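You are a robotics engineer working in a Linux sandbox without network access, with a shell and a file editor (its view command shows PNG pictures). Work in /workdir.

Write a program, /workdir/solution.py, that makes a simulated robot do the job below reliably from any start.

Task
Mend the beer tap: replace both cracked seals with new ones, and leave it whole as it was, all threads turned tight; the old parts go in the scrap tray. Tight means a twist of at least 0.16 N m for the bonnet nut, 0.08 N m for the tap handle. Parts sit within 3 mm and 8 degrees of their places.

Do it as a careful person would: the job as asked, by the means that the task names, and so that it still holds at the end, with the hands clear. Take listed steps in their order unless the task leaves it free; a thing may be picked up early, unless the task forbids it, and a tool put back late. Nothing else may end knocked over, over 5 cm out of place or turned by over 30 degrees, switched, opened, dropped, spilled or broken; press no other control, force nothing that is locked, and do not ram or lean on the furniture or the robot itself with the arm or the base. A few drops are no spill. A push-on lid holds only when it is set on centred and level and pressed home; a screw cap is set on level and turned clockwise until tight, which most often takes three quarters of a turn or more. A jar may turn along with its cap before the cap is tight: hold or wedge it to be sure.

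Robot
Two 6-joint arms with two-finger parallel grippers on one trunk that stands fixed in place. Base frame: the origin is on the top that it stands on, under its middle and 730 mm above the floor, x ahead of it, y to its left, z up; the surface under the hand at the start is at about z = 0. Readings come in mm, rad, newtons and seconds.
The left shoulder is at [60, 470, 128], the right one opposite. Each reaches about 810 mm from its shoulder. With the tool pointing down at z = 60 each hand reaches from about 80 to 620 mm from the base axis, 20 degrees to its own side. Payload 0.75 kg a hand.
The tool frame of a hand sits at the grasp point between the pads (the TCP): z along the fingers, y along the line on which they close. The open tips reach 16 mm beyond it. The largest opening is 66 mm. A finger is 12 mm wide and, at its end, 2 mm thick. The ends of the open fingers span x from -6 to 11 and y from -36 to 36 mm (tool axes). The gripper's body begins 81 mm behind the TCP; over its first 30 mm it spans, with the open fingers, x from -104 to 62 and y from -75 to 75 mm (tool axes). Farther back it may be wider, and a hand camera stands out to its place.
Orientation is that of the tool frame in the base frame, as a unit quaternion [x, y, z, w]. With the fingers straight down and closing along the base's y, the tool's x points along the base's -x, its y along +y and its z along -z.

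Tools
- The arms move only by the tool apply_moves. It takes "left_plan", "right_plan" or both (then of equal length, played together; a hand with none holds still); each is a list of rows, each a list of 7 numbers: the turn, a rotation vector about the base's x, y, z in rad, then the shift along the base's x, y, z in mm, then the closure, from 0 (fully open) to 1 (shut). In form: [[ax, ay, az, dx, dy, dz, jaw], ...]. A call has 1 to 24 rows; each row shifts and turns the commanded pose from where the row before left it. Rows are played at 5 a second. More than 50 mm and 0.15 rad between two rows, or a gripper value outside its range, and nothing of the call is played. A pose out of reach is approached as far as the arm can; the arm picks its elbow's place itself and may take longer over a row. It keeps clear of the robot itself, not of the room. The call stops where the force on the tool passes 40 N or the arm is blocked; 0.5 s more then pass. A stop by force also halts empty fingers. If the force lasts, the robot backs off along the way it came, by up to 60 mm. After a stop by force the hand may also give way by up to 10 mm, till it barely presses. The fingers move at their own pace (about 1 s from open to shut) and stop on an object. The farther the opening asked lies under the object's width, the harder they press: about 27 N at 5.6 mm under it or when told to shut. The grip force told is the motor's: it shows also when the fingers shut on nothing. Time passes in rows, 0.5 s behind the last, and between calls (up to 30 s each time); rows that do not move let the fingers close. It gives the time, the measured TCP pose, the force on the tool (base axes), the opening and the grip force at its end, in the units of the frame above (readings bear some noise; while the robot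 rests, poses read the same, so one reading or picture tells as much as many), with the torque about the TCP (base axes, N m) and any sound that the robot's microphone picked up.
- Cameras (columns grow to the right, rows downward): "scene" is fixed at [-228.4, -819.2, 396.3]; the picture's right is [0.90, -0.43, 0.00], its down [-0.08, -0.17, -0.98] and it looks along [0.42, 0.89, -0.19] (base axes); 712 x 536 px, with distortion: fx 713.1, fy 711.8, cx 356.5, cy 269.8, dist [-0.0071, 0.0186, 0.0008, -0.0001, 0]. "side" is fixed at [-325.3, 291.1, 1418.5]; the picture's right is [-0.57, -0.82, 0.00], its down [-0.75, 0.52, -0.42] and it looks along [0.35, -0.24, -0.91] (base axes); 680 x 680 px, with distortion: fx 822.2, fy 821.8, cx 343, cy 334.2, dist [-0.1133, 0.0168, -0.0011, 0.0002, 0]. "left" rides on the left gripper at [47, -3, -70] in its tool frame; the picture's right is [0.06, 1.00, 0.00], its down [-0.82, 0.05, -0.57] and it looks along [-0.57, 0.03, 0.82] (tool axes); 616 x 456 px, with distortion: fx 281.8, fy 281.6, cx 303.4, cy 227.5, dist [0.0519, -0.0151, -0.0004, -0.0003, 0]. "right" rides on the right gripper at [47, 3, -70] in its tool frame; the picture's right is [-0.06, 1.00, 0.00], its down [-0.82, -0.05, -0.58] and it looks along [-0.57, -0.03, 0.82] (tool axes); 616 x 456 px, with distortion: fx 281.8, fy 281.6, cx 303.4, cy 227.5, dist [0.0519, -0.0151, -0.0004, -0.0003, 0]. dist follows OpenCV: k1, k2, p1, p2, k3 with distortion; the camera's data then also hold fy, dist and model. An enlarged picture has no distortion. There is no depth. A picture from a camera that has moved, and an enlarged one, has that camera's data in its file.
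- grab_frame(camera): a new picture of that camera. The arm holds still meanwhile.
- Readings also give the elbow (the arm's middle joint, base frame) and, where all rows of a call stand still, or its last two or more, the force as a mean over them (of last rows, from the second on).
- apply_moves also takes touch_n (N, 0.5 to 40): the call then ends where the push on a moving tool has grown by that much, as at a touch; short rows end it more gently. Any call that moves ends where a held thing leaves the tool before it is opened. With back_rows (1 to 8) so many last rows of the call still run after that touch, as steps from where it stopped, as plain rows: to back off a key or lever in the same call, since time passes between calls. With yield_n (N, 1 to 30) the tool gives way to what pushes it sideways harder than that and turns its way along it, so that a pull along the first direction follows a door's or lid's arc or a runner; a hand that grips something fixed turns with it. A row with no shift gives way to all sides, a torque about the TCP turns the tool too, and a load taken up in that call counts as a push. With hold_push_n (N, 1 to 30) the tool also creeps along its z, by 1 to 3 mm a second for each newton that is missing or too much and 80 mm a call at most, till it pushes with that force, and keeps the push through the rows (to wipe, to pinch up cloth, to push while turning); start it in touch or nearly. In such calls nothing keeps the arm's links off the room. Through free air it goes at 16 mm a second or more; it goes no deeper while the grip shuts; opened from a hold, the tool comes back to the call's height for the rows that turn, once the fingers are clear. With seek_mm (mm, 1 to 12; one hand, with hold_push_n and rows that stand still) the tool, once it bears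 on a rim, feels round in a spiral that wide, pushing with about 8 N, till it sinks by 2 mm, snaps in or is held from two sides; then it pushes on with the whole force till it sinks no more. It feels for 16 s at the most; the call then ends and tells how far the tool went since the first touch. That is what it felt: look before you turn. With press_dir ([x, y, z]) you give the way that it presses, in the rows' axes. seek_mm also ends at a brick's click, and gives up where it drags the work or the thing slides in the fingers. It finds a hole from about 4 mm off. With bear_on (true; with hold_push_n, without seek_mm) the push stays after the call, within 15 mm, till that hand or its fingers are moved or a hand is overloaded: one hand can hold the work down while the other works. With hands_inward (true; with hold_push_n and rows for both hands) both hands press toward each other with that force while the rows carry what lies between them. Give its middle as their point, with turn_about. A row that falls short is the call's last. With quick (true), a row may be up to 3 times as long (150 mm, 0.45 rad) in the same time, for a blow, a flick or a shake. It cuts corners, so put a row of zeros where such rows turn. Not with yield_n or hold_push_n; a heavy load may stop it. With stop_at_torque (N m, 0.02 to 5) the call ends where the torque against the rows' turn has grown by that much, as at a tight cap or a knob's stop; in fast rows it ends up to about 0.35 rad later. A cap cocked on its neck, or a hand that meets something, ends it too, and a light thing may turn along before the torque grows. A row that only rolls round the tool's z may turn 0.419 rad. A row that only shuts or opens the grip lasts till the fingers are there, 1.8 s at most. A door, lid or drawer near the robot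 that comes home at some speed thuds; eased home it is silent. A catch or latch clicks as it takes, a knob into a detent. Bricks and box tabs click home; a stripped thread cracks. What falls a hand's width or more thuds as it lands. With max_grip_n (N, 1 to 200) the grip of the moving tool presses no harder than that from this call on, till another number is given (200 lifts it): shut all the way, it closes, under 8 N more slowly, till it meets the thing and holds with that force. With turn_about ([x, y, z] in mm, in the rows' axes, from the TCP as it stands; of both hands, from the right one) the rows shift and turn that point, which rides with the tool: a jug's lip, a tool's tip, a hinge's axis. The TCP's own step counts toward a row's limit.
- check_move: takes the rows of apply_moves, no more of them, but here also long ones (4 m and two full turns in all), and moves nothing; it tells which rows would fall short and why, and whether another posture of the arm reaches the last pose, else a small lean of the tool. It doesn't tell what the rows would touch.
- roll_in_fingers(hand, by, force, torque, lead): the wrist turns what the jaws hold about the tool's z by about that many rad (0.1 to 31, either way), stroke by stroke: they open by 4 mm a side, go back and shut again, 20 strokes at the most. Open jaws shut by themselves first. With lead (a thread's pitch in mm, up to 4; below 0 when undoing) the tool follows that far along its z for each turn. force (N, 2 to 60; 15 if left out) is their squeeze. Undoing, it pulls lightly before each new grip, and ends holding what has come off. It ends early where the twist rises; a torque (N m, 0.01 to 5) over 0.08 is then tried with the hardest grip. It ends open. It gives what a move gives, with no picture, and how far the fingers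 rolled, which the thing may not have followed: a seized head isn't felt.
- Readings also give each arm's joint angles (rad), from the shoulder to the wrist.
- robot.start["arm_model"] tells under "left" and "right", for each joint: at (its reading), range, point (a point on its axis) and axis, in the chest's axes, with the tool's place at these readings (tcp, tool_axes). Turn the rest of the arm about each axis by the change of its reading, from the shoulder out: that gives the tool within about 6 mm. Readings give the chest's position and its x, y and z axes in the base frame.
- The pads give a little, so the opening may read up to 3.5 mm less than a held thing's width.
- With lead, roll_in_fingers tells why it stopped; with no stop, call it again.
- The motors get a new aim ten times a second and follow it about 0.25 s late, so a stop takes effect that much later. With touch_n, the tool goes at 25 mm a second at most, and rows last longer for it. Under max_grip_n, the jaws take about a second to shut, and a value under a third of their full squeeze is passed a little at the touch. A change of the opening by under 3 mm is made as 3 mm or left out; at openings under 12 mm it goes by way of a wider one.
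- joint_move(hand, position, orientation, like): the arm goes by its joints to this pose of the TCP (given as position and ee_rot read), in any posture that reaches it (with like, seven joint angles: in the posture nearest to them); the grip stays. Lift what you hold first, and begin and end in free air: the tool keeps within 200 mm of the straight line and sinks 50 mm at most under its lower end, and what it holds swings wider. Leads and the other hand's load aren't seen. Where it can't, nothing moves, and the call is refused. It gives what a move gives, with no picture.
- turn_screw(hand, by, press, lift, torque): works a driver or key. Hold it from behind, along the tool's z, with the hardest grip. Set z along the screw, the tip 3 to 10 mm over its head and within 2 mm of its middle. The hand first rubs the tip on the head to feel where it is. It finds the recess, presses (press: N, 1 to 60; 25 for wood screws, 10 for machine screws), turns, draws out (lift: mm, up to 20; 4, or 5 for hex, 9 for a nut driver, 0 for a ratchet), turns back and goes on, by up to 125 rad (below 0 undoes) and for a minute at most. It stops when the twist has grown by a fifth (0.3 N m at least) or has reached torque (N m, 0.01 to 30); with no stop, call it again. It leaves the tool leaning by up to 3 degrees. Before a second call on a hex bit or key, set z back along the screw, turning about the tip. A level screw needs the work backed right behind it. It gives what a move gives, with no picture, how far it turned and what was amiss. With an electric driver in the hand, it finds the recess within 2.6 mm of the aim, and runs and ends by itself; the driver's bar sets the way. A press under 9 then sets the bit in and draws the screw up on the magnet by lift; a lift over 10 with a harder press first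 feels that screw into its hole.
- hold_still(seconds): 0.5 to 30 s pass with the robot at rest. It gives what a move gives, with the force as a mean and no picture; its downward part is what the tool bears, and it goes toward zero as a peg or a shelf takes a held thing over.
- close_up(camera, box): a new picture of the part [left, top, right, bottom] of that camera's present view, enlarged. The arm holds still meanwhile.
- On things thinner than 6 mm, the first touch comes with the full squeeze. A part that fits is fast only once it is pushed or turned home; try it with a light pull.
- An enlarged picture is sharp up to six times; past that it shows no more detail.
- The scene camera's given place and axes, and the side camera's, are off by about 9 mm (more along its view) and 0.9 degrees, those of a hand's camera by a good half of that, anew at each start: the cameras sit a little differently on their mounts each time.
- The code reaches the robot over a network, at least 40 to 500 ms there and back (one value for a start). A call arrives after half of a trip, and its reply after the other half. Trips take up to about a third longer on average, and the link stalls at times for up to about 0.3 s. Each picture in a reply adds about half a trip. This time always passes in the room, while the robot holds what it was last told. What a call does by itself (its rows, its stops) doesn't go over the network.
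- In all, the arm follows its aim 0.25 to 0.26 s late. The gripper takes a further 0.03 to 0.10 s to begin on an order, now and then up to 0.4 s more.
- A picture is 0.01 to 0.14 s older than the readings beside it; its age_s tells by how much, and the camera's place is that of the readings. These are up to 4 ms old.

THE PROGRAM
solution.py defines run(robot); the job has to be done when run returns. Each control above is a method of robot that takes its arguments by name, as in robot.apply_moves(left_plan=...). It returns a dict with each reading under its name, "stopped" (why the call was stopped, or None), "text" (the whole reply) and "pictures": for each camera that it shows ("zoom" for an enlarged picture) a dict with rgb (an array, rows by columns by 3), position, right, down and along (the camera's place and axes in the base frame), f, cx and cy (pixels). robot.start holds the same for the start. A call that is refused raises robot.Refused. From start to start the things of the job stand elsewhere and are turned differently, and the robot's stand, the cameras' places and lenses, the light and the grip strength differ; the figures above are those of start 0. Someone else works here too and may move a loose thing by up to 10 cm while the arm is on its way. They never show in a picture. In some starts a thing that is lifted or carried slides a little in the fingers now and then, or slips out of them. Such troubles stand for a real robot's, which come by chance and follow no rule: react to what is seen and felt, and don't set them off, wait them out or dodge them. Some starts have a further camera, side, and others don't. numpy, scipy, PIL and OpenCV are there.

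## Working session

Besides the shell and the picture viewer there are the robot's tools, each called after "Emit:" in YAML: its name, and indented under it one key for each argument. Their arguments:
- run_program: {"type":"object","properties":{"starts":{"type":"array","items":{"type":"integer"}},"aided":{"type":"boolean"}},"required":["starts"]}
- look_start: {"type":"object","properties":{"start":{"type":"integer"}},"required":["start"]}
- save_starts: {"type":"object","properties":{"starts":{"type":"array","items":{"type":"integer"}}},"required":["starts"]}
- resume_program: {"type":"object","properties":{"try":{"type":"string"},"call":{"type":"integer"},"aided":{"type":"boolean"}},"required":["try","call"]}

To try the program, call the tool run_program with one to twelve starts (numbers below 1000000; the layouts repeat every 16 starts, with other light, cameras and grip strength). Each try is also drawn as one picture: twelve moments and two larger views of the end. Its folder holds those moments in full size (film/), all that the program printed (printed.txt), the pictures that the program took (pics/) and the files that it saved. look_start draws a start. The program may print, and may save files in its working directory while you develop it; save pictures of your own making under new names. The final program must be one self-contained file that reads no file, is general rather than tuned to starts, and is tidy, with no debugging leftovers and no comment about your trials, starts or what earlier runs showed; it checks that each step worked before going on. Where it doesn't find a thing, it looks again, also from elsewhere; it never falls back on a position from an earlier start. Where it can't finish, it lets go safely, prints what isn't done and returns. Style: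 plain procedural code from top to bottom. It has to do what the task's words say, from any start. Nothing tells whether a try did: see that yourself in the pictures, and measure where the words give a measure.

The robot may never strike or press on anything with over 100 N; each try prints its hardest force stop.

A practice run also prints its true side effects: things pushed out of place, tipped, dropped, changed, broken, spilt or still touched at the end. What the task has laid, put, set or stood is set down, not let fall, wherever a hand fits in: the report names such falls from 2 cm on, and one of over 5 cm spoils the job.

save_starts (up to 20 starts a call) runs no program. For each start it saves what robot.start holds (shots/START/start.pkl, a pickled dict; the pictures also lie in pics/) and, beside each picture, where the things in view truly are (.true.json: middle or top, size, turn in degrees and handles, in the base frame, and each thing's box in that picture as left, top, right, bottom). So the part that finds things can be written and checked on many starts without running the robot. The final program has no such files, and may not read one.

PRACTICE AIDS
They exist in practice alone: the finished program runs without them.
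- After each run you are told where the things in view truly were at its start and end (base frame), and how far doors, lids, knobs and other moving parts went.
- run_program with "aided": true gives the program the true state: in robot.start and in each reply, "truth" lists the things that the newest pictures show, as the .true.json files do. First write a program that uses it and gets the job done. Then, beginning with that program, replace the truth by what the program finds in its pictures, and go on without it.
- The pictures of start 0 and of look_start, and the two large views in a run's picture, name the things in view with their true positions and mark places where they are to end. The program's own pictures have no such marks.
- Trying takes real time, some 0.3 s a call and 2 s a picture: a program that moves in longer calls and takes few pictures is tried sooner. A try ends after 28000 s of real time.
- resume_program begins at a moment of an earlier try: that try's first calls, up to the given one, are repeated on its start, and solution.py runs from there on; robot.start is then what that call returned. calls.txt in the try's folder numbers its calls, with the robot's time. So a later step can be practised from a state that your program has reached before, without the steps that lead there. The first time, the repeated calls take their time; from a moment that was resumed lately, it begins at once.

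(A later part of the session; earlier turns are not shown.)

```bash
cd /workdir && cat src/d_arm.py src/f_plan.py
```

```text
# ---------------------------------------------------------------- arms
UPPER_ARM, FOREARM, WRIST, LONGEST = 305.94, 300.0, 199.7, 599.0
WIDEST = 66.0
SLACK = 12  # how far friction lets a hand hang under the height it is sent to
MOST_LAG = np.array([8, 8, 14, 0.03, 0.03, 0.03])


def make_hand(robot, name, side):
    """A hand's true pose is the read one, shifted and twisted. Its command runs ahead of the read one by lag."""
    lens = robot.start["pictures"][name]
    return SimpleNamespace(name=name, side=side, shoulder=np.array([60, side * 470.0, 128]), shift=np.zeros(3), twist=np.eye(3),
                           lag=np.zeros(6), jaw=0.0, held=None, grip=None, f=lens["f"], centre=np.array([lens["cx"], lens["cy"]]),
                           size=np.array(lens["rgb"].shape[1::-1]), gains=None, mount=None)


def joints_for(hand, T):
    """Waist, shoulder, elbow, forearm roll, wrist pitch and wrist roll that put the tool at T."""
    w = T[:3, 3] - WRIST * T[:3, 2] - hand.shoulder
    waist = np.arctan2(w[1], w[0])
    elbow = np.arccos(np.clip((w @ w - UPPER_ARM ** 2 - FOREARM ** 2) / (2 * UPPER_ARM * FOREARM), -1, 1))
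    shoulder = np.arctan2(norm(w[:2]), w[2]) - np.arctan2(FOREARM * np.sin(elbow), UPPER_ARM + FOREARM * np.cos(elbow))
    M = (rot(waist * Z) @ rot((shoulder + elbow) * Y)).T @ T[:3, :3]
    return np.array([waist, shoulder, elbow, np.arctan2(M[1, 2], M[0, 2]), np.arccos(M[2, 2]), np.arctan2(M[2, 1], -M[2, 0])])


def true_pose(hand):
    return frame(hand.read[:3, 3] + hand.shift, hand.twist @ hand.read[:3, :3])


def as_read(hand, T):
    return frame(T[:3, 3] - hand.shift, hand.twist.T @ T[:3, :3])


def in_reach(hand, T, elbow=0.3):
    q = joints_for(hand, as_read(hand, T))
    return elbow < q[2] < 2.6 and 0.5 < q[4] < 2.12 and abs(q[5]) < 2.95


def lean_and_yaw(hand, T):
    """Split a tool orientation as tool_pose builds it, with the yaw that keeps the wrist inside its range."""
    lean = turn_between(-Z, T[:3, 2])
    y = rot(-lean) @ T[:3, 1]
    middle = joints_for(hand, T)[0]
    return lean, middle + wrap(np.arctan2(-y[0], y[1]) - middle)


def poses_between(hand, a, b, stride):
    """Poses along the straight way from a to b, the last one being b."""
    (lean_a, yaw_a), (lean_b, yaw_b) = lean_and_yaw(hand, a), lean_and_yaw(hand, b)
    turn = norm(lean_b - lean_a) + abs(yaw_b - yaw_a)
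    n = int(max(norm(b[:3, 3] - a[:3, 3]) / stride, turn / 0.14)) + 1
    return [tool_pose(a[:3, 3] + t * (b[:3, 3] - a[:3, 3]), yaw_a + t * (yaw_b - yaw_a), lean_a + t * (lean_b - lean_a))
            for t in np.arange(1, n + 1) / n]


def take_readings(job, reply):
    for hand in job.hands:
        hand.read = frame(reply[hand.name + "_position"], Rotation.from_quat(reply[hand.name + "_ee_rot"]).as_matrix())
        hand.gap, hand.squeeze = reply[hand.name + "_finger_gap"], reply[hand.name + "_finger_force"]
        hand.push, hand.moment = reply[hand.name + "_wrist_force"][2], reply[hand.name + "_moment"][2]
        if reply.get("stopped"):
            hand.aim = hand.read
        if hand.held:
            hand.held.pose = true_pose(hand) @ inv(hand.grip)


def play(job, hand, aims, **options):
    """Command these poses one after the other. Returns why the arm was stopped, or None."""
    for first in range(0, len(aims), 24):
        rows, last = [], hand.aim
        for aim in aims[first:first + 24]:
            rows.append([*rotvec(aim[:3, :3] @ last[:3, :3].T).tolist(), *(aim[:3, 3] - last[:3, 3]).tolist(), float(hand.jaw)])
            last = aim
        reply = job.robot.apply_moves(**{hand.name + "_plan": rows}, **options)
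        hand.aim = last
        take_readings(job, reply)
        if reply["stopped"] or "out of reach" in reply["text"]:
            note("STOP", hand.name, reply["stopped"] or [k + v for k, v in reply.items() if "reach" in k])  # DEV
            hand.aim = hand.read
            if hand.held and "left the tool" in reply["text"]:
                part, hand.held = hand.held, None
                raise Trouble(f"the {part.name} has slipped out of the fingers")
            return reply["stopped"] or "out of reach"
    return None


def aim_for(hand, T):
    """The command that brings the tool to a true pose, or as near as the arm stretches. The straighter the arm, the more it sags."""
    sag = np.interp(joints_for(hand, T)[2], [0.7, 1.6], [9, 1])
    aim = frame(T[:3, 3] - hand.shift + hand.lag[:3] + sag * Z, rot(hand.lag[3:]) @ hand.twist.T @ T[:3, :3])
    arm = aim[:3, 3] - WRIST * aim[:3, 2] - hand.shoulder
    return frame(-max(norm(arm) - LONGEST, 0) * unit(arm)) @ aim


def steer(job, hand, targets, stride=40, **options):
    """Go along straight lines through true poses, and come to rest."""
    aims = [hand.aim]
    for target in targets:
        aims += poses_between(hand, aims[-1], aim_for(hand, target), stride)
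    return play(job, hand, aims[1:] + aims[-1:], **options)


def settle(job, hand, target, tip=0.0, within=0.6):
    """Come down on a pose in free air, again and again, till the point that lies tip along the tool's z is right over its place.

    Friction lets the joints stick anywhere near their aim: each approach shakes them loose, and its miss corrects the next.
    """
    outward = unit([*(target[:2, 3] - hand.shoulder[:2]), 0])
    above = raised(target, 22) @ frame(R=rot(target[:3, :3].T @ (0.02 * outward)))
    for attempt in range(12):
        steer(job, hand, [above, above, raised(target, 8), target], 7.5)
        now = true_pose(hand)
        error = np.r_[target[:3, 3] - now[:3, 3], rotvec(target[:3, :3] @ now[:3, :3].T)]
        hand.lag = np.clip(hand.lag + error - 0.5 * np.clip(error, -2, 2), -MOST_LAG, MOST_LAG)
        miss = carry(target, tip * Z) - carry(now, tip * Z)
        if max(norm(miss[:2]), abs(miss[2]) / 2.5) < within * (1 + attempt / 12):
            break
    audit(job, hand)  # DEV
    note("   settled", attempt, miss, "lag", hand.lag[:3], "elbow", joints_for(hand, hand.read)[2], np.degrees(rotvec(target[:3, :3] @ now[:3, :3].T)))  # DEV
    if max(norm(miss[:2]), abs(miss[2]) / 2.5) > 2 * within + 2:
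        raise Trouble(f"the {hand.name} hand doesn't get where it is sent")


def open_jaws(job, hand, gap):
    hand.jaw, hand.held = 1 - min(gap / WIDEST, 1), None
    play(job, hand, [hand.aim] * 2, max_grip_n=200)


def shut_jaws(job, hand, force):
    hand.jaw = 1.0
    for _ in range(6):
        before = hand.gap
        play(job, hand, [hand.aim] * 2, max_grip_n=force)
        if before - hand.gap < 0.4:
            break


def squeeze_felt(job, hand):
    forces = []
    for _ in range(3):
        play(job, hand, [hand.aim])
        forces.append(hand.squeeze)
    return np.mean(forces)


def pinch(job, hand, part):
    """Close on a soft ring just enough to hold it, so that it stays nearly round. The jaws land only roughly where they are sent."""
    gap = part.width - 3.6
    for _ in range(6):
        open_jaws(job, hand, part.width + 8)
        open_jaws(job, hand, gap)
        force = squeeze_felt(job, hand)
        note("   pinch", gap, hand.gap, force)  # DEV
        if 1.4 < force < 3.2:
            break
        gap += 0.5 * np.sign(force - 2)


def swing_to(job, hand, target):
    """A move by the joints, after which the commanded pose is known exactly."""
    aim = aim_for(hand, target)
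    take_readings(job, job.robot.joint_move(hand=hand.name, position=aim[:3, 3].tolist(),
                                            orientation=Rotation.from_matrix(aim[:3, :3]).as_quat().tolist()))
    hand.aim = aim


# ---------------------------------------------------------------- planning
SPINS = np.radians(np.arange(0, 360, 15))
UPRIGHT, LEANS, STEEP = (0,), np.radians([0, 8, -8, 16, -16, 24, -24, 32, -32]), np.radians([45, -45, 35, -35, 55, -55, 65, -65])
DRAW = 45


def clearance(job, hand, poses, gap, skip=(), load=np.zeros((0, 3))):
    """How near the gripper, at each of these poses and with the points load in it, comes to anything."""
    body = np.vstack([gripper_points(gap), load])
    points = np.array([carry(T, body) for T in poses])
    nearest = 5 * points[..., 2].min(1)
    others = [make_gripper(true_pose(other)) for other in job.hands if other is not hand and other.held]
    for thing in [job.tap, job.leaflet, job.tray, job.block, job.robot_body] + job.parts + others:
        if thing not in skip:
            local = carry(inv(thing.pose), points)
            nearest = np.min([nearest] + [box_distance(box, local).min(1) for box in thing.bounds], 0)
    return nearest


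def grip_on(part, spin, lean):
    """The tool's pose in a part's frame, spun about the part's axis and leant about the line on which the fingers close."""
    return frame(part.hold * Z, rot(spin * Z) @ rot(lean * Y) @ np.diag([-1.0, 1, -1])) @ frame(-np.array(part.pad))


def opening_for(part):
    return part.width + 16


def pose_costs(job, hand, part, poses, rise, gap=None):
    """How unfit each tool pose is for working on a part from rise mm above: infinite if out of reach or blocked."""
    costs = np.full(len(poses), np.inf)
    fit = [i for i, T in enumerate(poses) if in_reach(hand, T) and in_reach(hand, raised(T, rise))]
    if fit:
        room = np.min([clearance(job, hand, [raised(poses[i], h) for i in fit], gap or opening_for(part), [part]) for h in (0, 15, rise)], 0)
        for i, free in zip(fit, room):
            elbow = joints_for(hand, as_read(hand, raised(poses[i], rise + 2 * SLACK)))[2]
            lean, yaw = lean_and_yaw(hand, poses[i])
            if free > 2.5:
                costs[i] = 30 / min(free, 15) + 8 * max(0.7 - elbow, 0) + 7 * norm(lean) + 0.3 * abs(wrap(yaw))
    return costs


def rise_for(job, part, pose):
    """How far a part at this pose has to be lifted to come clear."""
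    if norm(pose[:2, 3] - job.tap.pose[:2, 3]) > 10:
        return 45
    tops = [outline_points(thing)[:, 2].max() for thing in [job.tap] + job.fitted if thing is not part]
    return max(max(tops) - pose[2, 3] - part.bounds[0][0, 2] + 18, 35)


def is_screened(things, eye, point):
    ray = np.linspace(point, eye, 60)[5:] + 8 * np.array([X, -X, Y, -Y])[:, None]
    return any(is_inside(thing, ray).any() for thing in things)


def best_grip(job, hand, part, goals, leans):
    """The grip that keeps a part in sight and suits both where it lies and, spun as need be, one of its goals. Returns it with its cost.

    The lever is best gripped in line with its blade, which has the least room that way: it can't swivel across the pads.
    """
    best, screens = (None, np.inf), [thing for thing in [job.tap] + job.parts if thing is not part and part not in job.fitted]
    for lean in leans:
        grips = [grip_on(part, spin, lean) for spin in SPINS]
        costs = pose_costs(job, hand, part, [part.pose @ grip for grip in grips], rise_for(job, part, part.pose))
        costs += 6 * np.abs(np.cos(SPINS)) * (part is job.lever)
        for i in np.flatnonzero(costs < best[1]):
            costs[i] += 25 * is_screened(screens, (raised(part.pose @ grips[i], 35) @ hand.mount)[:3, 3], middle_of(part) + 5 * Z)
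        if goals and costs.min() < best[1]:
            costs += pose_costs(job, hand, part, [goal @ grip for goal in goals for grip in grips], rise_for(job, part, goals[0])).min()
        if costs.min() < best[1]:
            best = grips[costs.argmin()], costs.min()
    return best


def best_hook(job, hand, ring):
    """The tool's pose in a ring's frame in which an open finger in its bore can best draw it toward the other finger, and the cost."""
    level = frame(middle_of(ring) - 2.5 * Z)
    ways = [(level @ grip_on(ring, spin, lean), side * Y) for spin, lean, side in product(SPINS, LEANS[:7], (-1, 1))]
    costs = sum(pose_costs(job, hand, ring, [T @ frame((WIDEST / 2 + 1 + drawn) * way) for T, way in ways], 45, gap) / 2
                for drawn, gap in ((0, WIDEST), (DRAW, 15)))
    T, way = ways[costs.argmin()]
    return inv(ring.pose) @ T @ frame((WIDEST / 2 + 1) * way), costs.min()


def best_goal(job, hand, goals):
    """The first goal at which the hand can well put the held part, or else the best, spun about its axis to suit the hand."""
    best = None, np.inf
    for goal in goals:
        spun = [goal @ frame(R=rot(spin * Z)) for spin in SPINS]
        costs = pose_costs(job, hand, hand.held, [T @ hand.grip for T in spun], rise_for(job, hand.held, goal))
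        if costs.min() < best[1]:
            best = spun[costs.argmin()], costs.min()
        if best[1] < 5 + 7 * tilt_of(hand.grip @ frame(R=rot(np.pi * X))):
            break
    if best[0] is None:
        raise Trouble(f"there is no way to bring the {hand.held.name} to its place")
    return best[0]


def lookout(job, hand, point, screens):
    """A clear pose near a point from which a hand's camera sees it past all of the screens; or None."""
    outward = np.cross(unit([*(point[:2] - hand.shoulder[:2]), 0]), Z)
    for lean, further, aside in sorted(product((0, 0.35, 0.7), (0, 50, 100, 150), (0, 45)), key=lambda way: np.dot(way, [200, 1, 1])):
        poses = [tool_pose(point, yaw, lean * outward) @ frame([-aside, 0, -60 - further]) for yaw in sorted(wrap(SPINS[::2]), key=abs)]
        poses = [T for T in poses if in_reach(hand, T, 0.5)]
        for T, room in zip(poses, clearance(job, hand, poses, WIDEST) if poses else ()):
            if room > 15 and not is_screened(screens, (T @ hand.mount)[:3, 3], point):
                return T
    return None


def free_spots(job, part, hands, near):
    """Poses on bare table at which each of these hands has room to work on a part, the nearest to a point first."""
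    cells, bare = TABLE[::4, ::4].reshape(-1, 3), job.bare[::4, ::4].ravel()
    room = np.min([bare + 20, norm(cells - job.tap.pose[:3, 3]) - 50, cells[:, 0] - 55], 0)
    for thing in [job.tap, job.leaflet, job.tray, job.block] + [other for other in job.parts if other is not part]:
        distance = np.min([box_distance(box, carry(inv(thing.pose), cells + 10 * Z)) for box in thing.bounds], 0)
        room = np.minimum(room, distance - 12 * (thing in job.parts or thing is job.leaflet))
    order = np.argsort(norm(cells[:, :2] - near[:2]) - 4 * np.minimum(room, 60))
    for cell in cells[order[room[order] > 42]]:
        poses = [frame(cell) @ grip_on(part, spin, 0) for spin in SPINS[::2]]
        if all(pose_costs(job, hand, part, poses, 45).min() < 7 for hand in hands):
            yield frame(cell)


def tray_spots(job):
    return [job.tray.pose @ frame([x, y, 4]) for y in (0, 12, -12) for x in (24, -24, 0, 36, -36)
            if all(norm(carry(job.tray.pose, [x, y, 9]) - middle_of(part)) > 34 for part in job.parts)]


def routes(here, target):
    """Ways from one pose to another, as the corners between them: ever higher, and ever wider around the mast."""
    for bulge in (0, 50, 100, 150):
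        for height in np.arange(min(here[2, 3], target[2, 3]), 370, 15):
            a, b = (raised(end, max(height - end[2, 3], 0)) for end in (here, target))
            t = np.clip(a[1, 3] / (a[1, 3] - b[1, 3] + 1e-9), 0.2, 0.8)
            yield [a] + [frame(a[:3, 3] + t * (b[:3, 3] - a[:3, 3]) + bulge * X, (b if t > 0.5 else a)[:3, :3])] * (bulge > 0) + [b]


def travel(job, hand, target):
    """Go up, across and down to a pose, no higher than it takes to stay clear. The other hand makes way first."""
    for other in job.hands:
        if other is not hand and not other.parked:
            park(job, other)
    here, best = true_pose(hand), None
    load = carry(inv(here), outline_points(hand.held)) if hand.held else np.zeros((0, 3))
    for route in routes(here, target):
        poses = route[:1] + [T for a, b in zip(route, route[1:]) for T in poses_between(hand, a, b, 15)]
        places = np.array(poses)[:, :2, 3]
        enough = np.minimum(20, 2.5 + 0.3 * np.minimum(norm(places - places[0]), norm(places - places[-1])))
        spare = clearance(job, hand, [raised(T, -SLACK) for T in poses], hand.gap, [hand.held], load) - enough
        merit = min(spare.min(), 0) - 100 * np.mean([not in_reach(hand, T, 0.25) for T in poses])
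        if best is None or merit > best[0] + 1:
            best = merit, route
        if merit > -1:
            break
    route = best[1]
    note("   travel", hand.name, target[:3, 3], "via", np.array(route)[:, 2, 3], "merit", best[0])  # DEV
    hand.parked = False
    stopped = steer(job, hand, route[:1] + route + route[-1:] + [target])
    if stopped:
        raise Trouble(f"the {hand.name} arm was stopped on its way: {stopped}")


def park(job, hand):
    travel(job, hand, tool_pose([230, hand.side * 360, 200], 0))
    hand.parked = True
```

```bash
cd /workdir && cat src/e_see.py
```

```text
# ---------------------------------------------------------------- seeing
TABLE_COLOUR = np.array([165, 135, 95])


def cover(view, points, margin, hidden=1):
    """Mark the part of a view that these points span as hidden, or as not hidden."""
    hull = cv2.convexHull(pixels(view, points).astype(np.int32))
    cv2.fillConvexPoly(view.hidden, hull, hidden)
    cv2.polylines(view.hidden, [hull], True, hidden, int(2 * margin * view.f / 100) + 1)


def cover_fingers(view, hand):
    for side in (-1, 1):
        cover(view, carry(true_pose(hand), finger_points(hand.gap, side)), 0.5)


def table_colour(rgb):
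    """The commonest warm hue in the part of a hand's picture that its fingers leave free."""
    colours = cv2.GaussianBlur(rgb, (0, 0), 2)[:len(rgb) // 3:3, ::3].reshape(-1, 3) + 1.0
    hues = np.log(colours[:, :2] / colours[:, 2:])
    hue = np.median(hues[(hues[:, 0] > 0.25) & (hues[:, 0] < 1.1) & (colours[:, 0] > 50)], 0)
    return np.median(colours[norm(hues - hue) < 0.15], 0)


def take_view(job, hand, points=None, margin=12):
    """A picture from a hand's camera, enlarged around some points. Its channels are brightness, warmth and redness."""
    take_readings(job, job.robot.hold_still(seconds=0.5))
    middle, half = hand.size / 2, hand.size / 2
    if points is not None:
        uv = pixels(SimpleNamespace(pose=true_pose(hand) @ hand.mount, f=hand.f, centre=hand.centre), points)
        low, high = np.clip(uv.min(0) - margin, 0, hand.size), np.clip(uv.max(0) + margin, 0, hand.size)
        half = half * np.clip(np.max((high - low) / hand.size), 0.2, 1)
        middle = np.clip((low + high) / 2, half, hand.size - half)
    pic = job.robot.close_up(camera=hand.name, box=[int(v) for v in (*(middle - half), *(middle + half))])["pictures"]["zoom"]
    return as_view(hand, pic)


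def as_view(hand, pic):
    if hand.mount is None:
        u, _, vt = np.linalg.svd(np.column_stack([pic["right"], pic["down"], pic["along"]]))
        hand.mount = inv(hand.read) @ frame(pic["position"], u @ vt)
        hand.gains = TABLE_COLOUR / table_colour(pic["rgb"])
    r, g, b = cv2.split(cv2.GaussianBlur((pic["rgb"] * hand.gains).astype(np.float32), (0, 0), 0.8))
    view = SimpleNamespace(pose=true_pose(hand) @ hand.mount, f=pic["f"], centre=np.array([pic["cx"], pic["cy"]]),
                           channels=cv2.merge([(r + g + b) / 280, 2 * (r - b) / (r + b + 30), 2 * (r - g) / (r + g + 30)]),
                           hidden=np.zeros(r.shape, np.uint8), hand=hand, read=hand.read)
    cover_fingers(view, hand)
    view.rgb = np.clip(pic["rgb"] * hand.gains, 0, 255).astype(np.uint8)  # DEV
    return view


def calibrate_camera(job, hand):
    """Find how the camera truly sits on its hand, from the open fingers in its picture."""
    view, tool = take_view(job, hand), true_pose(hand)
    view.hidden[:] = 0
    edges = finger_edges(hand.gap)
    T, share, _ = fit_edges(view, slide_edges(view, tool, edges, 11), edges, tool, [0.008] * 3 + [5] * 3, hand.mount[:3, 3],
                            (25, 16, 10, 6, 4, 2, 1.5, 1.5))
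    if share > 0.6:
        hand.mount = inv(T) @ view.pose
    return share


def is_placed(thing):
    return thing.pose is not NOWHERE


def outline_points(thing):
    return carry(thing.pose, np.vstack([corners(box) for box in thing.bounds]))


def shaded(view, things):
    """The same view with these things hidden."""
    view = SimpleNamespace(**{**vars(view), "hidden": view.hidden.copy()})
    for thing in filter(is_placed, things):
        for box in thing.bounds:
            cover(view, carry(thing.pose, corners(box)), 1.5)
    return view


def assembly(pose, parts):
    """The tap as one thing with these parts in their seats."""
    tap = make_tap(pose)
    return make("tap", pose, tap.lathes + [(part.lathes[0][0], frame(part.seat * Z)) for part in parts], tap.blocks, tap.lines)


def fit_thing(view, thing, others, spread, pivot, slide, squash=1.0):
    """Fit a thing, squashed along its y, to a view from where it is thought to be. Returns its pose, and the share and number of edges found."""
    view.call = thing, [Thing(**vars(o)) for o in others], spread, pivot, slide, squash  # DEV
    moved, shape = Thing(**vars(thing)), np.where(np.arange(10) == 1, squash, 1)
    edges = seen_edges(view, moved, others) * shape
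    if len(edges) < 15:
        return thing.pose, 0.0, 0
    start = slide_edges(view, thing.pose, edges, slide)
    moved.pose = fit_edges(view, start, edges, thing.pose, spread, pivot, (20, 12, 8, 5)[slide < 10:])[0]
    return fit_edges(view, moved.pose, seen_edges(view, moved, others) * shape, thing.pose, spread, pivot, (5, 3, 2, 1.5))


def correct_by_tap(job, view, loose=1.0):
    """Learn from the tap in a view where that camera, and so its hand, truly is. Tells whether the tap was seen."""
    tcp = (inv(job.tap.pose) @ view.pose @ inv(view.hand.mount))[:3, 3]
    T, share, count = fit_thing(view, assembly(job.tap.pose, job.fitted), [part for part in job.parts if part not in job.fitted],
                                loose * np.array([0.015] * 3 + [3] * 3), tcp, 8 * loose)
    keep(view, "tap %.2f %d" % (share, count), assembly(job.tap.pose, job.fitted), T, [p.name for p in job.fitted])  # DEV
    note("   tap", view.hand.name, round(share, 2), count, carry(job.tap.pose @ inv(T), carry(job.tap.pose, tcp)) - carry(job.tap.pose, tcp), np.degrees(rotvec(job.tap.pose[:3, :3] @ T[:3, :3].T)))  # DEV
    if share < (0.6 if count > 130 else 0.7) or count < 60:
        return False
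    adopt(view, job.tap.pose @ inv(T) @ view.pose)
    return True


def sight_tap(job, hand):
    """Correct a hand's pose by the tap, if its camera has enough of the tap before it."""
    tap = assembly(job.tap.pose, job.fitted)
    blind = SimpleNamespace(pose=true_pose(hand) @ hand.mount, f=hand.f, centre=hand.centre, hidden=np.zeros(hand.size[::-1], np.uint8))
    cover_fingers(blind, hand)
    points = carry(tap.pose, seen_edges(blind, tap)[:, :3])
    points = points[in_view(blind, pixels(blind, points))]
    if len(points) < 100:
        return False
    view = take_view(job, hand, points)
    return correct_by_tap(job, view) or correct_by_tap(job, view, 3)


def fit_part(job, view, part, start, spread, squash=1.0):
    """Fit a part that lies within about spread of the pose start. Returns its pose and the share of its edges that were found."""
    others = [job.tap] + [other for other in job.parts if other is not part]
    T, share, count = fit_thing(view, Thing(**{**vars(part), "pose": start}), others, spread, part.hold * Z, 2.5 * max(spread), squash)
    return T, share * (count >= 20)


def play_of(tilt, shift):
    return [tilt, tilt, 0.001, shift, shift, shift]


def sight_part(job, hand, part, spread):
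    """Take a close look at a part where it is thought to be, and correct its pose. Tells whether it is there."""
    view = take_view(job, hand, outline_points(part), 8 + 6 * max(spread))
    T, share = fit_part(job, view, part, part.pose, spread)
    keep(view, "%s %.2f" % (part.name, share), part, T)  # DEV
    note("   part", part.name, round(share, 2), T[:3, 3] - part.pose[:3, 3], np.degrees(turn_between(part.pose[:3, 2], T[:3, 2])))  # DEV
    if share < (0.35 if part in job.old + job.new else 0.55):
        return False
    part.pose = T
    return True


def sight_on_neck(job, hand, seal):
    """Tell whether a seal is on the neck, and correct its pose: it lies flat round the spigot there, or is perched with one side on it."""
    seat = raised(job.tap.pose, seal.seat)
    view = take_view(job, hand, carry(seat, corners(seal.bounds[0])), 24)
    starts = [seat] + [seat @ on_table(0, 0, yaw) @ frame([1.5, 0, 2.6], rot(0.23 * Y)) for yaw in np.arange(8) * np.pi / 4]
    fits = [fit_part(job, view, seal, start, play_of(0.02, 1)) for start in starts]
    seal.pose, share = max(fits, key=lambda fit: fit[1] + 0.3 * tilt_of(fit[0]))
    fit_part(job, view, seal, seal.pose, play_of(0.01, 0.2)); keep(view, "neck %.2f" % share, seal, seal.pose)  # DEV
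    note("   on neck", np.array([f[1] for f in fits]) * 100, seal.pose[:3, 3] - seat[:3, 3], np.degrees(tilt_of(seal.pose)))  # DEV
    return share > 0.35


def clasp(hand, part):
    """Note that the hand now holds this part. The pads have drawn it into the plane between them."""
    P = inv(true_pose(hand)) @ part.pose
    R = rot(turn_between(P[:3, 2], P[:3, 2] * [1, 0, 1])) @ P[:3, :3]
    hand.held, hand.grip = part, inv(frame(carry(P, part.hold * Z) * [1, 0, 1], R) @ frame(-part.hold * Z))


def likely_holds(view, part, pose):
    """The poses, slid and swivelled in the xz plane of this one, at which a part's edges best match a view."""
    shifts = np.array(list(product(range(-9, 10), [0], range(-12, 13))))
    hold, found = frame(part.hold * Z), []
    for swivel in np.arange(-12, 13) * 0.05:
        T = pose @ hold @ frame(R=rot(swivel * Y)) @ inv(hold)
        edges = carry_edges(T, seen_edges(view, Thing(**{**vars(part), "pose": T})))
        uv = pixels(view, edges[:, :3] + (shifts @ T[:3, :3].T)[:, None])
        scores = edge_scores(view, uv, place_edges(view, edges)[1], edges[:, 9], view.f / 250) - 0.003 * norm(shifts)
        found.append((scores.max(), T @ frame(shifts[scores.argmax()])))
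    return [T for _, T in sorted(found, key=lambda match: -match[0])[:6]]


def fit_held(job, view, part, pose):
    squashes = (1,) if part.squeeze else (0.88, 0.84, 0.92, 0.96, 1)
    fits = [fit_part(job, view, part, pose, [0.015, 0.05, 0.001, 3, 0.6, 3], squash) for squash in squashes]
    if max(share for _, share in fits) < 0.8:
        fits += [fit_part(job, view, part, start, [0.015, 0.04, 0.001, 1.2, 0.6, 1.2], squash)
                 for start in likely_holds(view, part, pose) for squash in squashes]
    T, share = max(fits, key=lambda fit: fit[1])  # DEV
    fit_part(job, view, part, T, play_of(0.01, 0.2), squashes[int(np.argmax([f[1] for f in fits])) % len(squashes)]); keep(view, "held %.2f" % share, part, T); view.n = len(fits)  # DEV
    return max(fits, key=lambda fit: fit[1])


def sight_held(job, hand):
    """Correct how the held part sits in the fingers, which let it slide and swivel only along their faces. Tells whether it was seen."""
    part = hand.held
    view = take_view(job, hand, outline_points(part), 30)
    if part is job.lever:
        cover(view, carry(true_pose(hand), corners(np.array([[-8, -3.3, -22], [6, 3.3, 0]]))), 0, 0)
    spin = frame(R=rot(np.arctan2(-hand.grip[0, 1], hand.grip[1, 1]) * Z))
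    T, share = fit_held(job, view, part, part.pose @ spin)
    if share > 0.55:
        part.pose = T @ inv(spin)
        hand.grip = inv(part.pose) @ true_pose(hand)
    note("   in hand", round(share, 2), view.n, inv(hand.grip)[:3, 3], np.degrees(turn_between(-Z, inv(hand.grip)[:3, 2])))  # DEV
    return share > 0.55


def surface_at(job, point):
    """The height of what a loose part would rest on here: the table, the tap's plate, the block or the tray's floor."""
    heights = [top for thing, top in ((job.tap, 8), (job.block, 15), (job.tray, 4))
               if box_distance(thing.blocks[0], carry(inv(thing.pose), [*point[:2], 0.1]) * [1, 1, 0]) <= 0 and is_placed(thing)]
    return max(heights, default=0)


def middle_of(part):
    return carry(part.pose, part.bounds[0].mean(0))


def lowest_point(part, pose):
    """The point of a turned part that lies lowest; of a level one, the middle of its underside."""
    axis = pose[:3, 2]
    downhill = unit(axis * axis[2] - Z) * (abs(axis[2]) < 0.99)
    return min((pose[:3, 3] + z * axis + r * downhill for r, z, _, _ in part.lathes[0][0]), key=lambda point: point[2])


def rest(job, hand, part):
    """Put a loose part, just seen, on what bears it. What it seemed to be above or below is an error of the hand's readings."""
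    axis = part.pose[:3, 2]
    if abs(axis[2]) > 0.99:
        part.pose = frame(part.pose[:3, 3], rot(turn_between(axis, Z * np.sign(axis[2]))) @ part.pose[:3, :3])
    lowest = lowest_point(part, part.pose)
    rise = np.clip(min(surface_at(job, lowest) - lowest[2], -lowest[2], key=abs), -8, 8)
    part.pose, hand.shift = raised(part.pose, rise), hand.shift + rise * Z


def resting_poses(job, part, view, uv):
    """The ways in which a part may lie with its middle at a pixel of a view."""
    for tilt in part.tilts:
        for yaw in np.radians(np.arange(0, 360, 30)) if 0 < tilt < np.pi else [0]:
            T = frame(R=rot(yaw * Z) @ rot(tilt * Y)) @ frame(-part.bounds[0].mean(0))
            lowest = lowest_point(part, T)
            height = surface_at(job, on_plane(view, uv, -lowest[2]) + lowest) - lowest[2]
            yield frame(on_plane(view, uv, height)) @ T


def sight_loose(job, hand, part):
    """Find a loose part near where it is thought to be, however it lies. Tells whether it is there."""
    view = take_view(job, hand, middle_of(part) + 1.4 * (outline_points(part) - middle_of(part)), 50)
    T, share = fit_part(job, view, part, part.pose, play_of(0.1, 4))
    shares = [share]  # DEV
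    if share < 0.8:
        spots = [spot for spot in spots_of(job, [view], part) if norm(spot - middle_of(part)) < 60]
        starts = resting_poses(job, part, view, pixels(view, min(spots, key=lambda spot: norm(spot - middle_of(part))))) if spots else []
        fits = [fit_part(job, view, part, start, play_of(0.2, 4)) for start in starts]
        shares += [f[1] for f in fits]  # DEV
        T, share = max([(T, share)] + fits, key=lambda fit: fit[1] - 0.03 * tilt_of(fit[0]))
    fit_part(job, view, part, T, play_of(0.01, 0.2)); keep(view, "loose %.2f" % share, part, T)  # DEV
    note("   loose", part.name, round(share, 2), T[:3, 3], round(np.degrees(tilt_of(T))), "".join(str(min(int(10 * s), 9)) for s in shares))  # DEV
    if share < 0.5:
        return False
    part.pose = T
    rest(job, hand, part)
    return True


# ---------------------------------------------------------------- the table from above
CELL = 2.5
TABLE = np.stack(np.meshgrid(np.arange(-120, 560, CELL), np.arange(-480, 480, CELL), [0], indexing="ij"), -1)[:, :, 0]


def from_above(view, height):
    """A view's channels on a level plane, their change along x and y, and where that plane is seen."""
    points = TABLE + height * Z
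    uv = pixels(view, points)
    seen = in_view(view, uv, 1) & (carry(inv(view.pose), points)[..., 2] > 30)
    flat = cv2.GaussianBlur(sample(view.channels, uv), (0, 0), 0.8)
    return flat, 4 * np.array(np.gradient(flat, axis=(0, 1))), cv2.erode(seen.astype(np.uint8), np.ones((5, 5))) > 0


def find_outline(views, edges, yaws):
    """The place and turn on the table at which a level outline of straight edges fits the views best, and how well."""
    maps = [from_above(view, edges[0, 2]) for view in views]
    slope = sum(change * seen[..., None] for _, change, seen in maps) / np.maximum(sum(seen for _, _, seen in maps), 1)[..., None]
    size = int(norm(edges[:, :2]).max() / CELL) + 2
    best = (frame(), -1.0)
    for yaw in yaws:
        turned, score = carry_edges(on_table(0, 0, yaw), edges), 0
        for out in np.unique(turned[:, 6:], axis=0):
            kernel = np.zeros((2 * size + 1,) * 2, np.float32)
            cells = np.round(turned[np.all(turned[:, 6:] == out, 1), :2] / CELL).astype(int) + size
            np.add.at(kernel, tuple(cells.T), 1 / len(edges))
            evidence = np.clip(response(out[0] * slope[0] + out[1] * slope[1], out[3]) / 0.25, -0.3, 1)
            score = score + cv2.filter2D(evidence.astype(np.float32), -1, kernel, borderType=cv2.BORDER_CONSTANT)
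        if score.max() > best[1]:
            best = on_table(*TABLE.reshape(-1, 3)[score.argmax(), :2], yaw), score.max()
    return best


def find_tap(job, views):
    """Find the tap in views that were taken before anything was known, and correct their poses by it. Tells whether it was found."""
    sightings = []
    for view in views:
        plate, score = find_outline([view], rectangle(-60, 60, 60, 6, GREY, CELL), np.radians(np.arange(0, 90, 5)))
        if score > 0.35:
            fits = [fit_thing(view, assembly(plate @ on_table(0, 0, yaw) @ frame(-25 * X), job.fitted), [], [0.06] * 3 + [15] * 3, 25 * X, 10)
                    for yaw in np.arange(4) * np.pi / 2]
            T, share, count = max(fits, key=lambda fit: fit[1] * fit[2])
            view.q = share, count, score, [round(f[1], 2) for f in fits]  # DEV
            if share > 0.75 and count > 100 and tilt_of(T) < 0.15:
                sightings.append((count, view, inv(T) @ view.pose))
    if not sightings:
        return False
    best = max(sightings, key=lambda sighting: sighting[0])
    sightings = [s for s in sightings if abs(heading(s[1].pose @ inv(s[2]) @ best[2] @ inv(best[1].pose))) < 0.3]
    marks = [[0, 0, 0], [40, 0, 0], [0, 40, 0]]
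    seen = np.vstack([carry(camera @ inv(view.hand.mount), marks) for _, view, camera in sightings]) @ [1, 1j, 0]
    read = np.vstack([carry(view.read, marks) for _, view, _ in sightings]) @ [1, 1j, 0]
    yaw = np.angle(np.vdot(seen - seen.mean(), read - read.mean()))
    place = read.mean() - np.exp(1j * yaw) * seen.mean()
    job.tap = make_tap(on_table(place.real, place.imag, yaw))
    for _, view, camera in sorted(sightings, key=lambda sighting: sighting[0]):
        adopt(view, job.tap.pose @ camera)
    return True


def adopt(view, camera):
    """Take this as the true pose of the view's camera, and learn from it how its hand's readings err."""
    tool = camera @ inv(view.hand.mount)
    view.pose, view.hand.shift, view.hand.twist = camera, tool[:3, 3] - view.read[:3, 3], tool[:3, :3] @ view.read[:3, :3].T


def find_tray(views):
    pose, score = find_outline(views, rectangle(-65, 65, 50, 24, RED, CELL), np.radians(np.arange(0, 180, 5)))
    return pose if score > 0.45 else None


def on_plane(view, uv, height):
    ray = view.pose[:3, :3] @ [*((uv - view.centre) / view.f), 1]
    return view.pose[:3, 3] + ray * (height - view.pose[2, 3]) / min(ray[2], -0.05)


def spots_of(job, views, part):
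    """Places on the table where something of a part's colour shows that is no other known thing, the largest first."""
    known = [other for other in job.parts if other is not part and other.looks == part.looks]
    known += [job.leaflet] + [job.tap, job.block, job.tray, job.robot_body] * (part.looks == SHINY) + [job.robot_body] * (part.looks == DARK)
    spots = []
    for view in views:
        brightness, warmth, redness = cv2.split(view.channels)
        like = {RED: (redness > 0.55) & (redness > 0.7 * warmth), DARK: (brightness < 0.45) & (warmth < 0.15),
                SHINY: (brightness > 0.3) & (warmth < 0.3)}[part.looks] & (shaded(view, known).hidden == 0)
        _, _, stats, centres = cv2.connectedComponentsWithStats(cv2.morphologyEx(like.astype(np.uint8), cv2.MORPH_CLOSE, np.ones((5, 5))))
        for area, uv in zip(stats[1:, cv2.CC_STAT_AREA], centres[1:]):
            point = on_plane(view, uv, 8)
            area = area * (carry(inv(view.pose), point)[2] / view.f) ** 2
            if 40 < area < 3000 and np.all((point > TABLE[0, 0])[:2] & (point < TABLE[-1, -1])[:2]):
                spots.append((area, point))
    places = []
    for _, point in sorted(spots, key=lambda spot: -spot[0]):
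        if all(norm(point - place) > 23 for place in places):
            places.append(point)
    return places


def bare_table(views):
    """For each cell of the table, how far around it bare table has been seen."""
    bare = np.zeros(TABLE.shape[:2], bool)
    for view in views:
        flat, change, seen = from_above(view, 0)
        bare |= seen & (np.abs(flat[..., 1] - 0.5) < 0.25) & (flat[..., 0] > 0.45) & (norm(norm(change).T).T < 0.22)
    return CELL * cv2.distanceTransform(bare.astype(np.uint8), cv2.DIST_L2, 5)


def map_table(job, views):
    """Place the leaflet, the tray and the block, and note where the table is bare."""
    clear = [shaded(view, [job.tap] + job.parts) for view in views]
    edge, score = find_outline(clear, line((0, -210, 2), (0, 210, 2), -X, GREY, 168), np.radians(np.arange(-45, 46, 1.5)))
    job.dbg = [score]  # DEV
    if score > 0.3:
        job.leaflet.pose = edge @ frame(R=rot(0.63 * Y))
    tray = find_tray([shaded(view, [job.leaflet]) for view in views])
    if tray is not None:
        job.tray.pose = tray
    clear = [shaded(view, [job.leaflet, job.tray, job.robot_body]) for view in clear]
    block, score = find_outline(clear, rectangle(-60, 60, 32.5, 15, ANY, CELL), np.radians(np.arange(0, 180, 5)))
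    job.dbg += [score]  # DEV
    if score > 0.3:
        job.block.pose = block
    job.bare = bare_table(clear)
```

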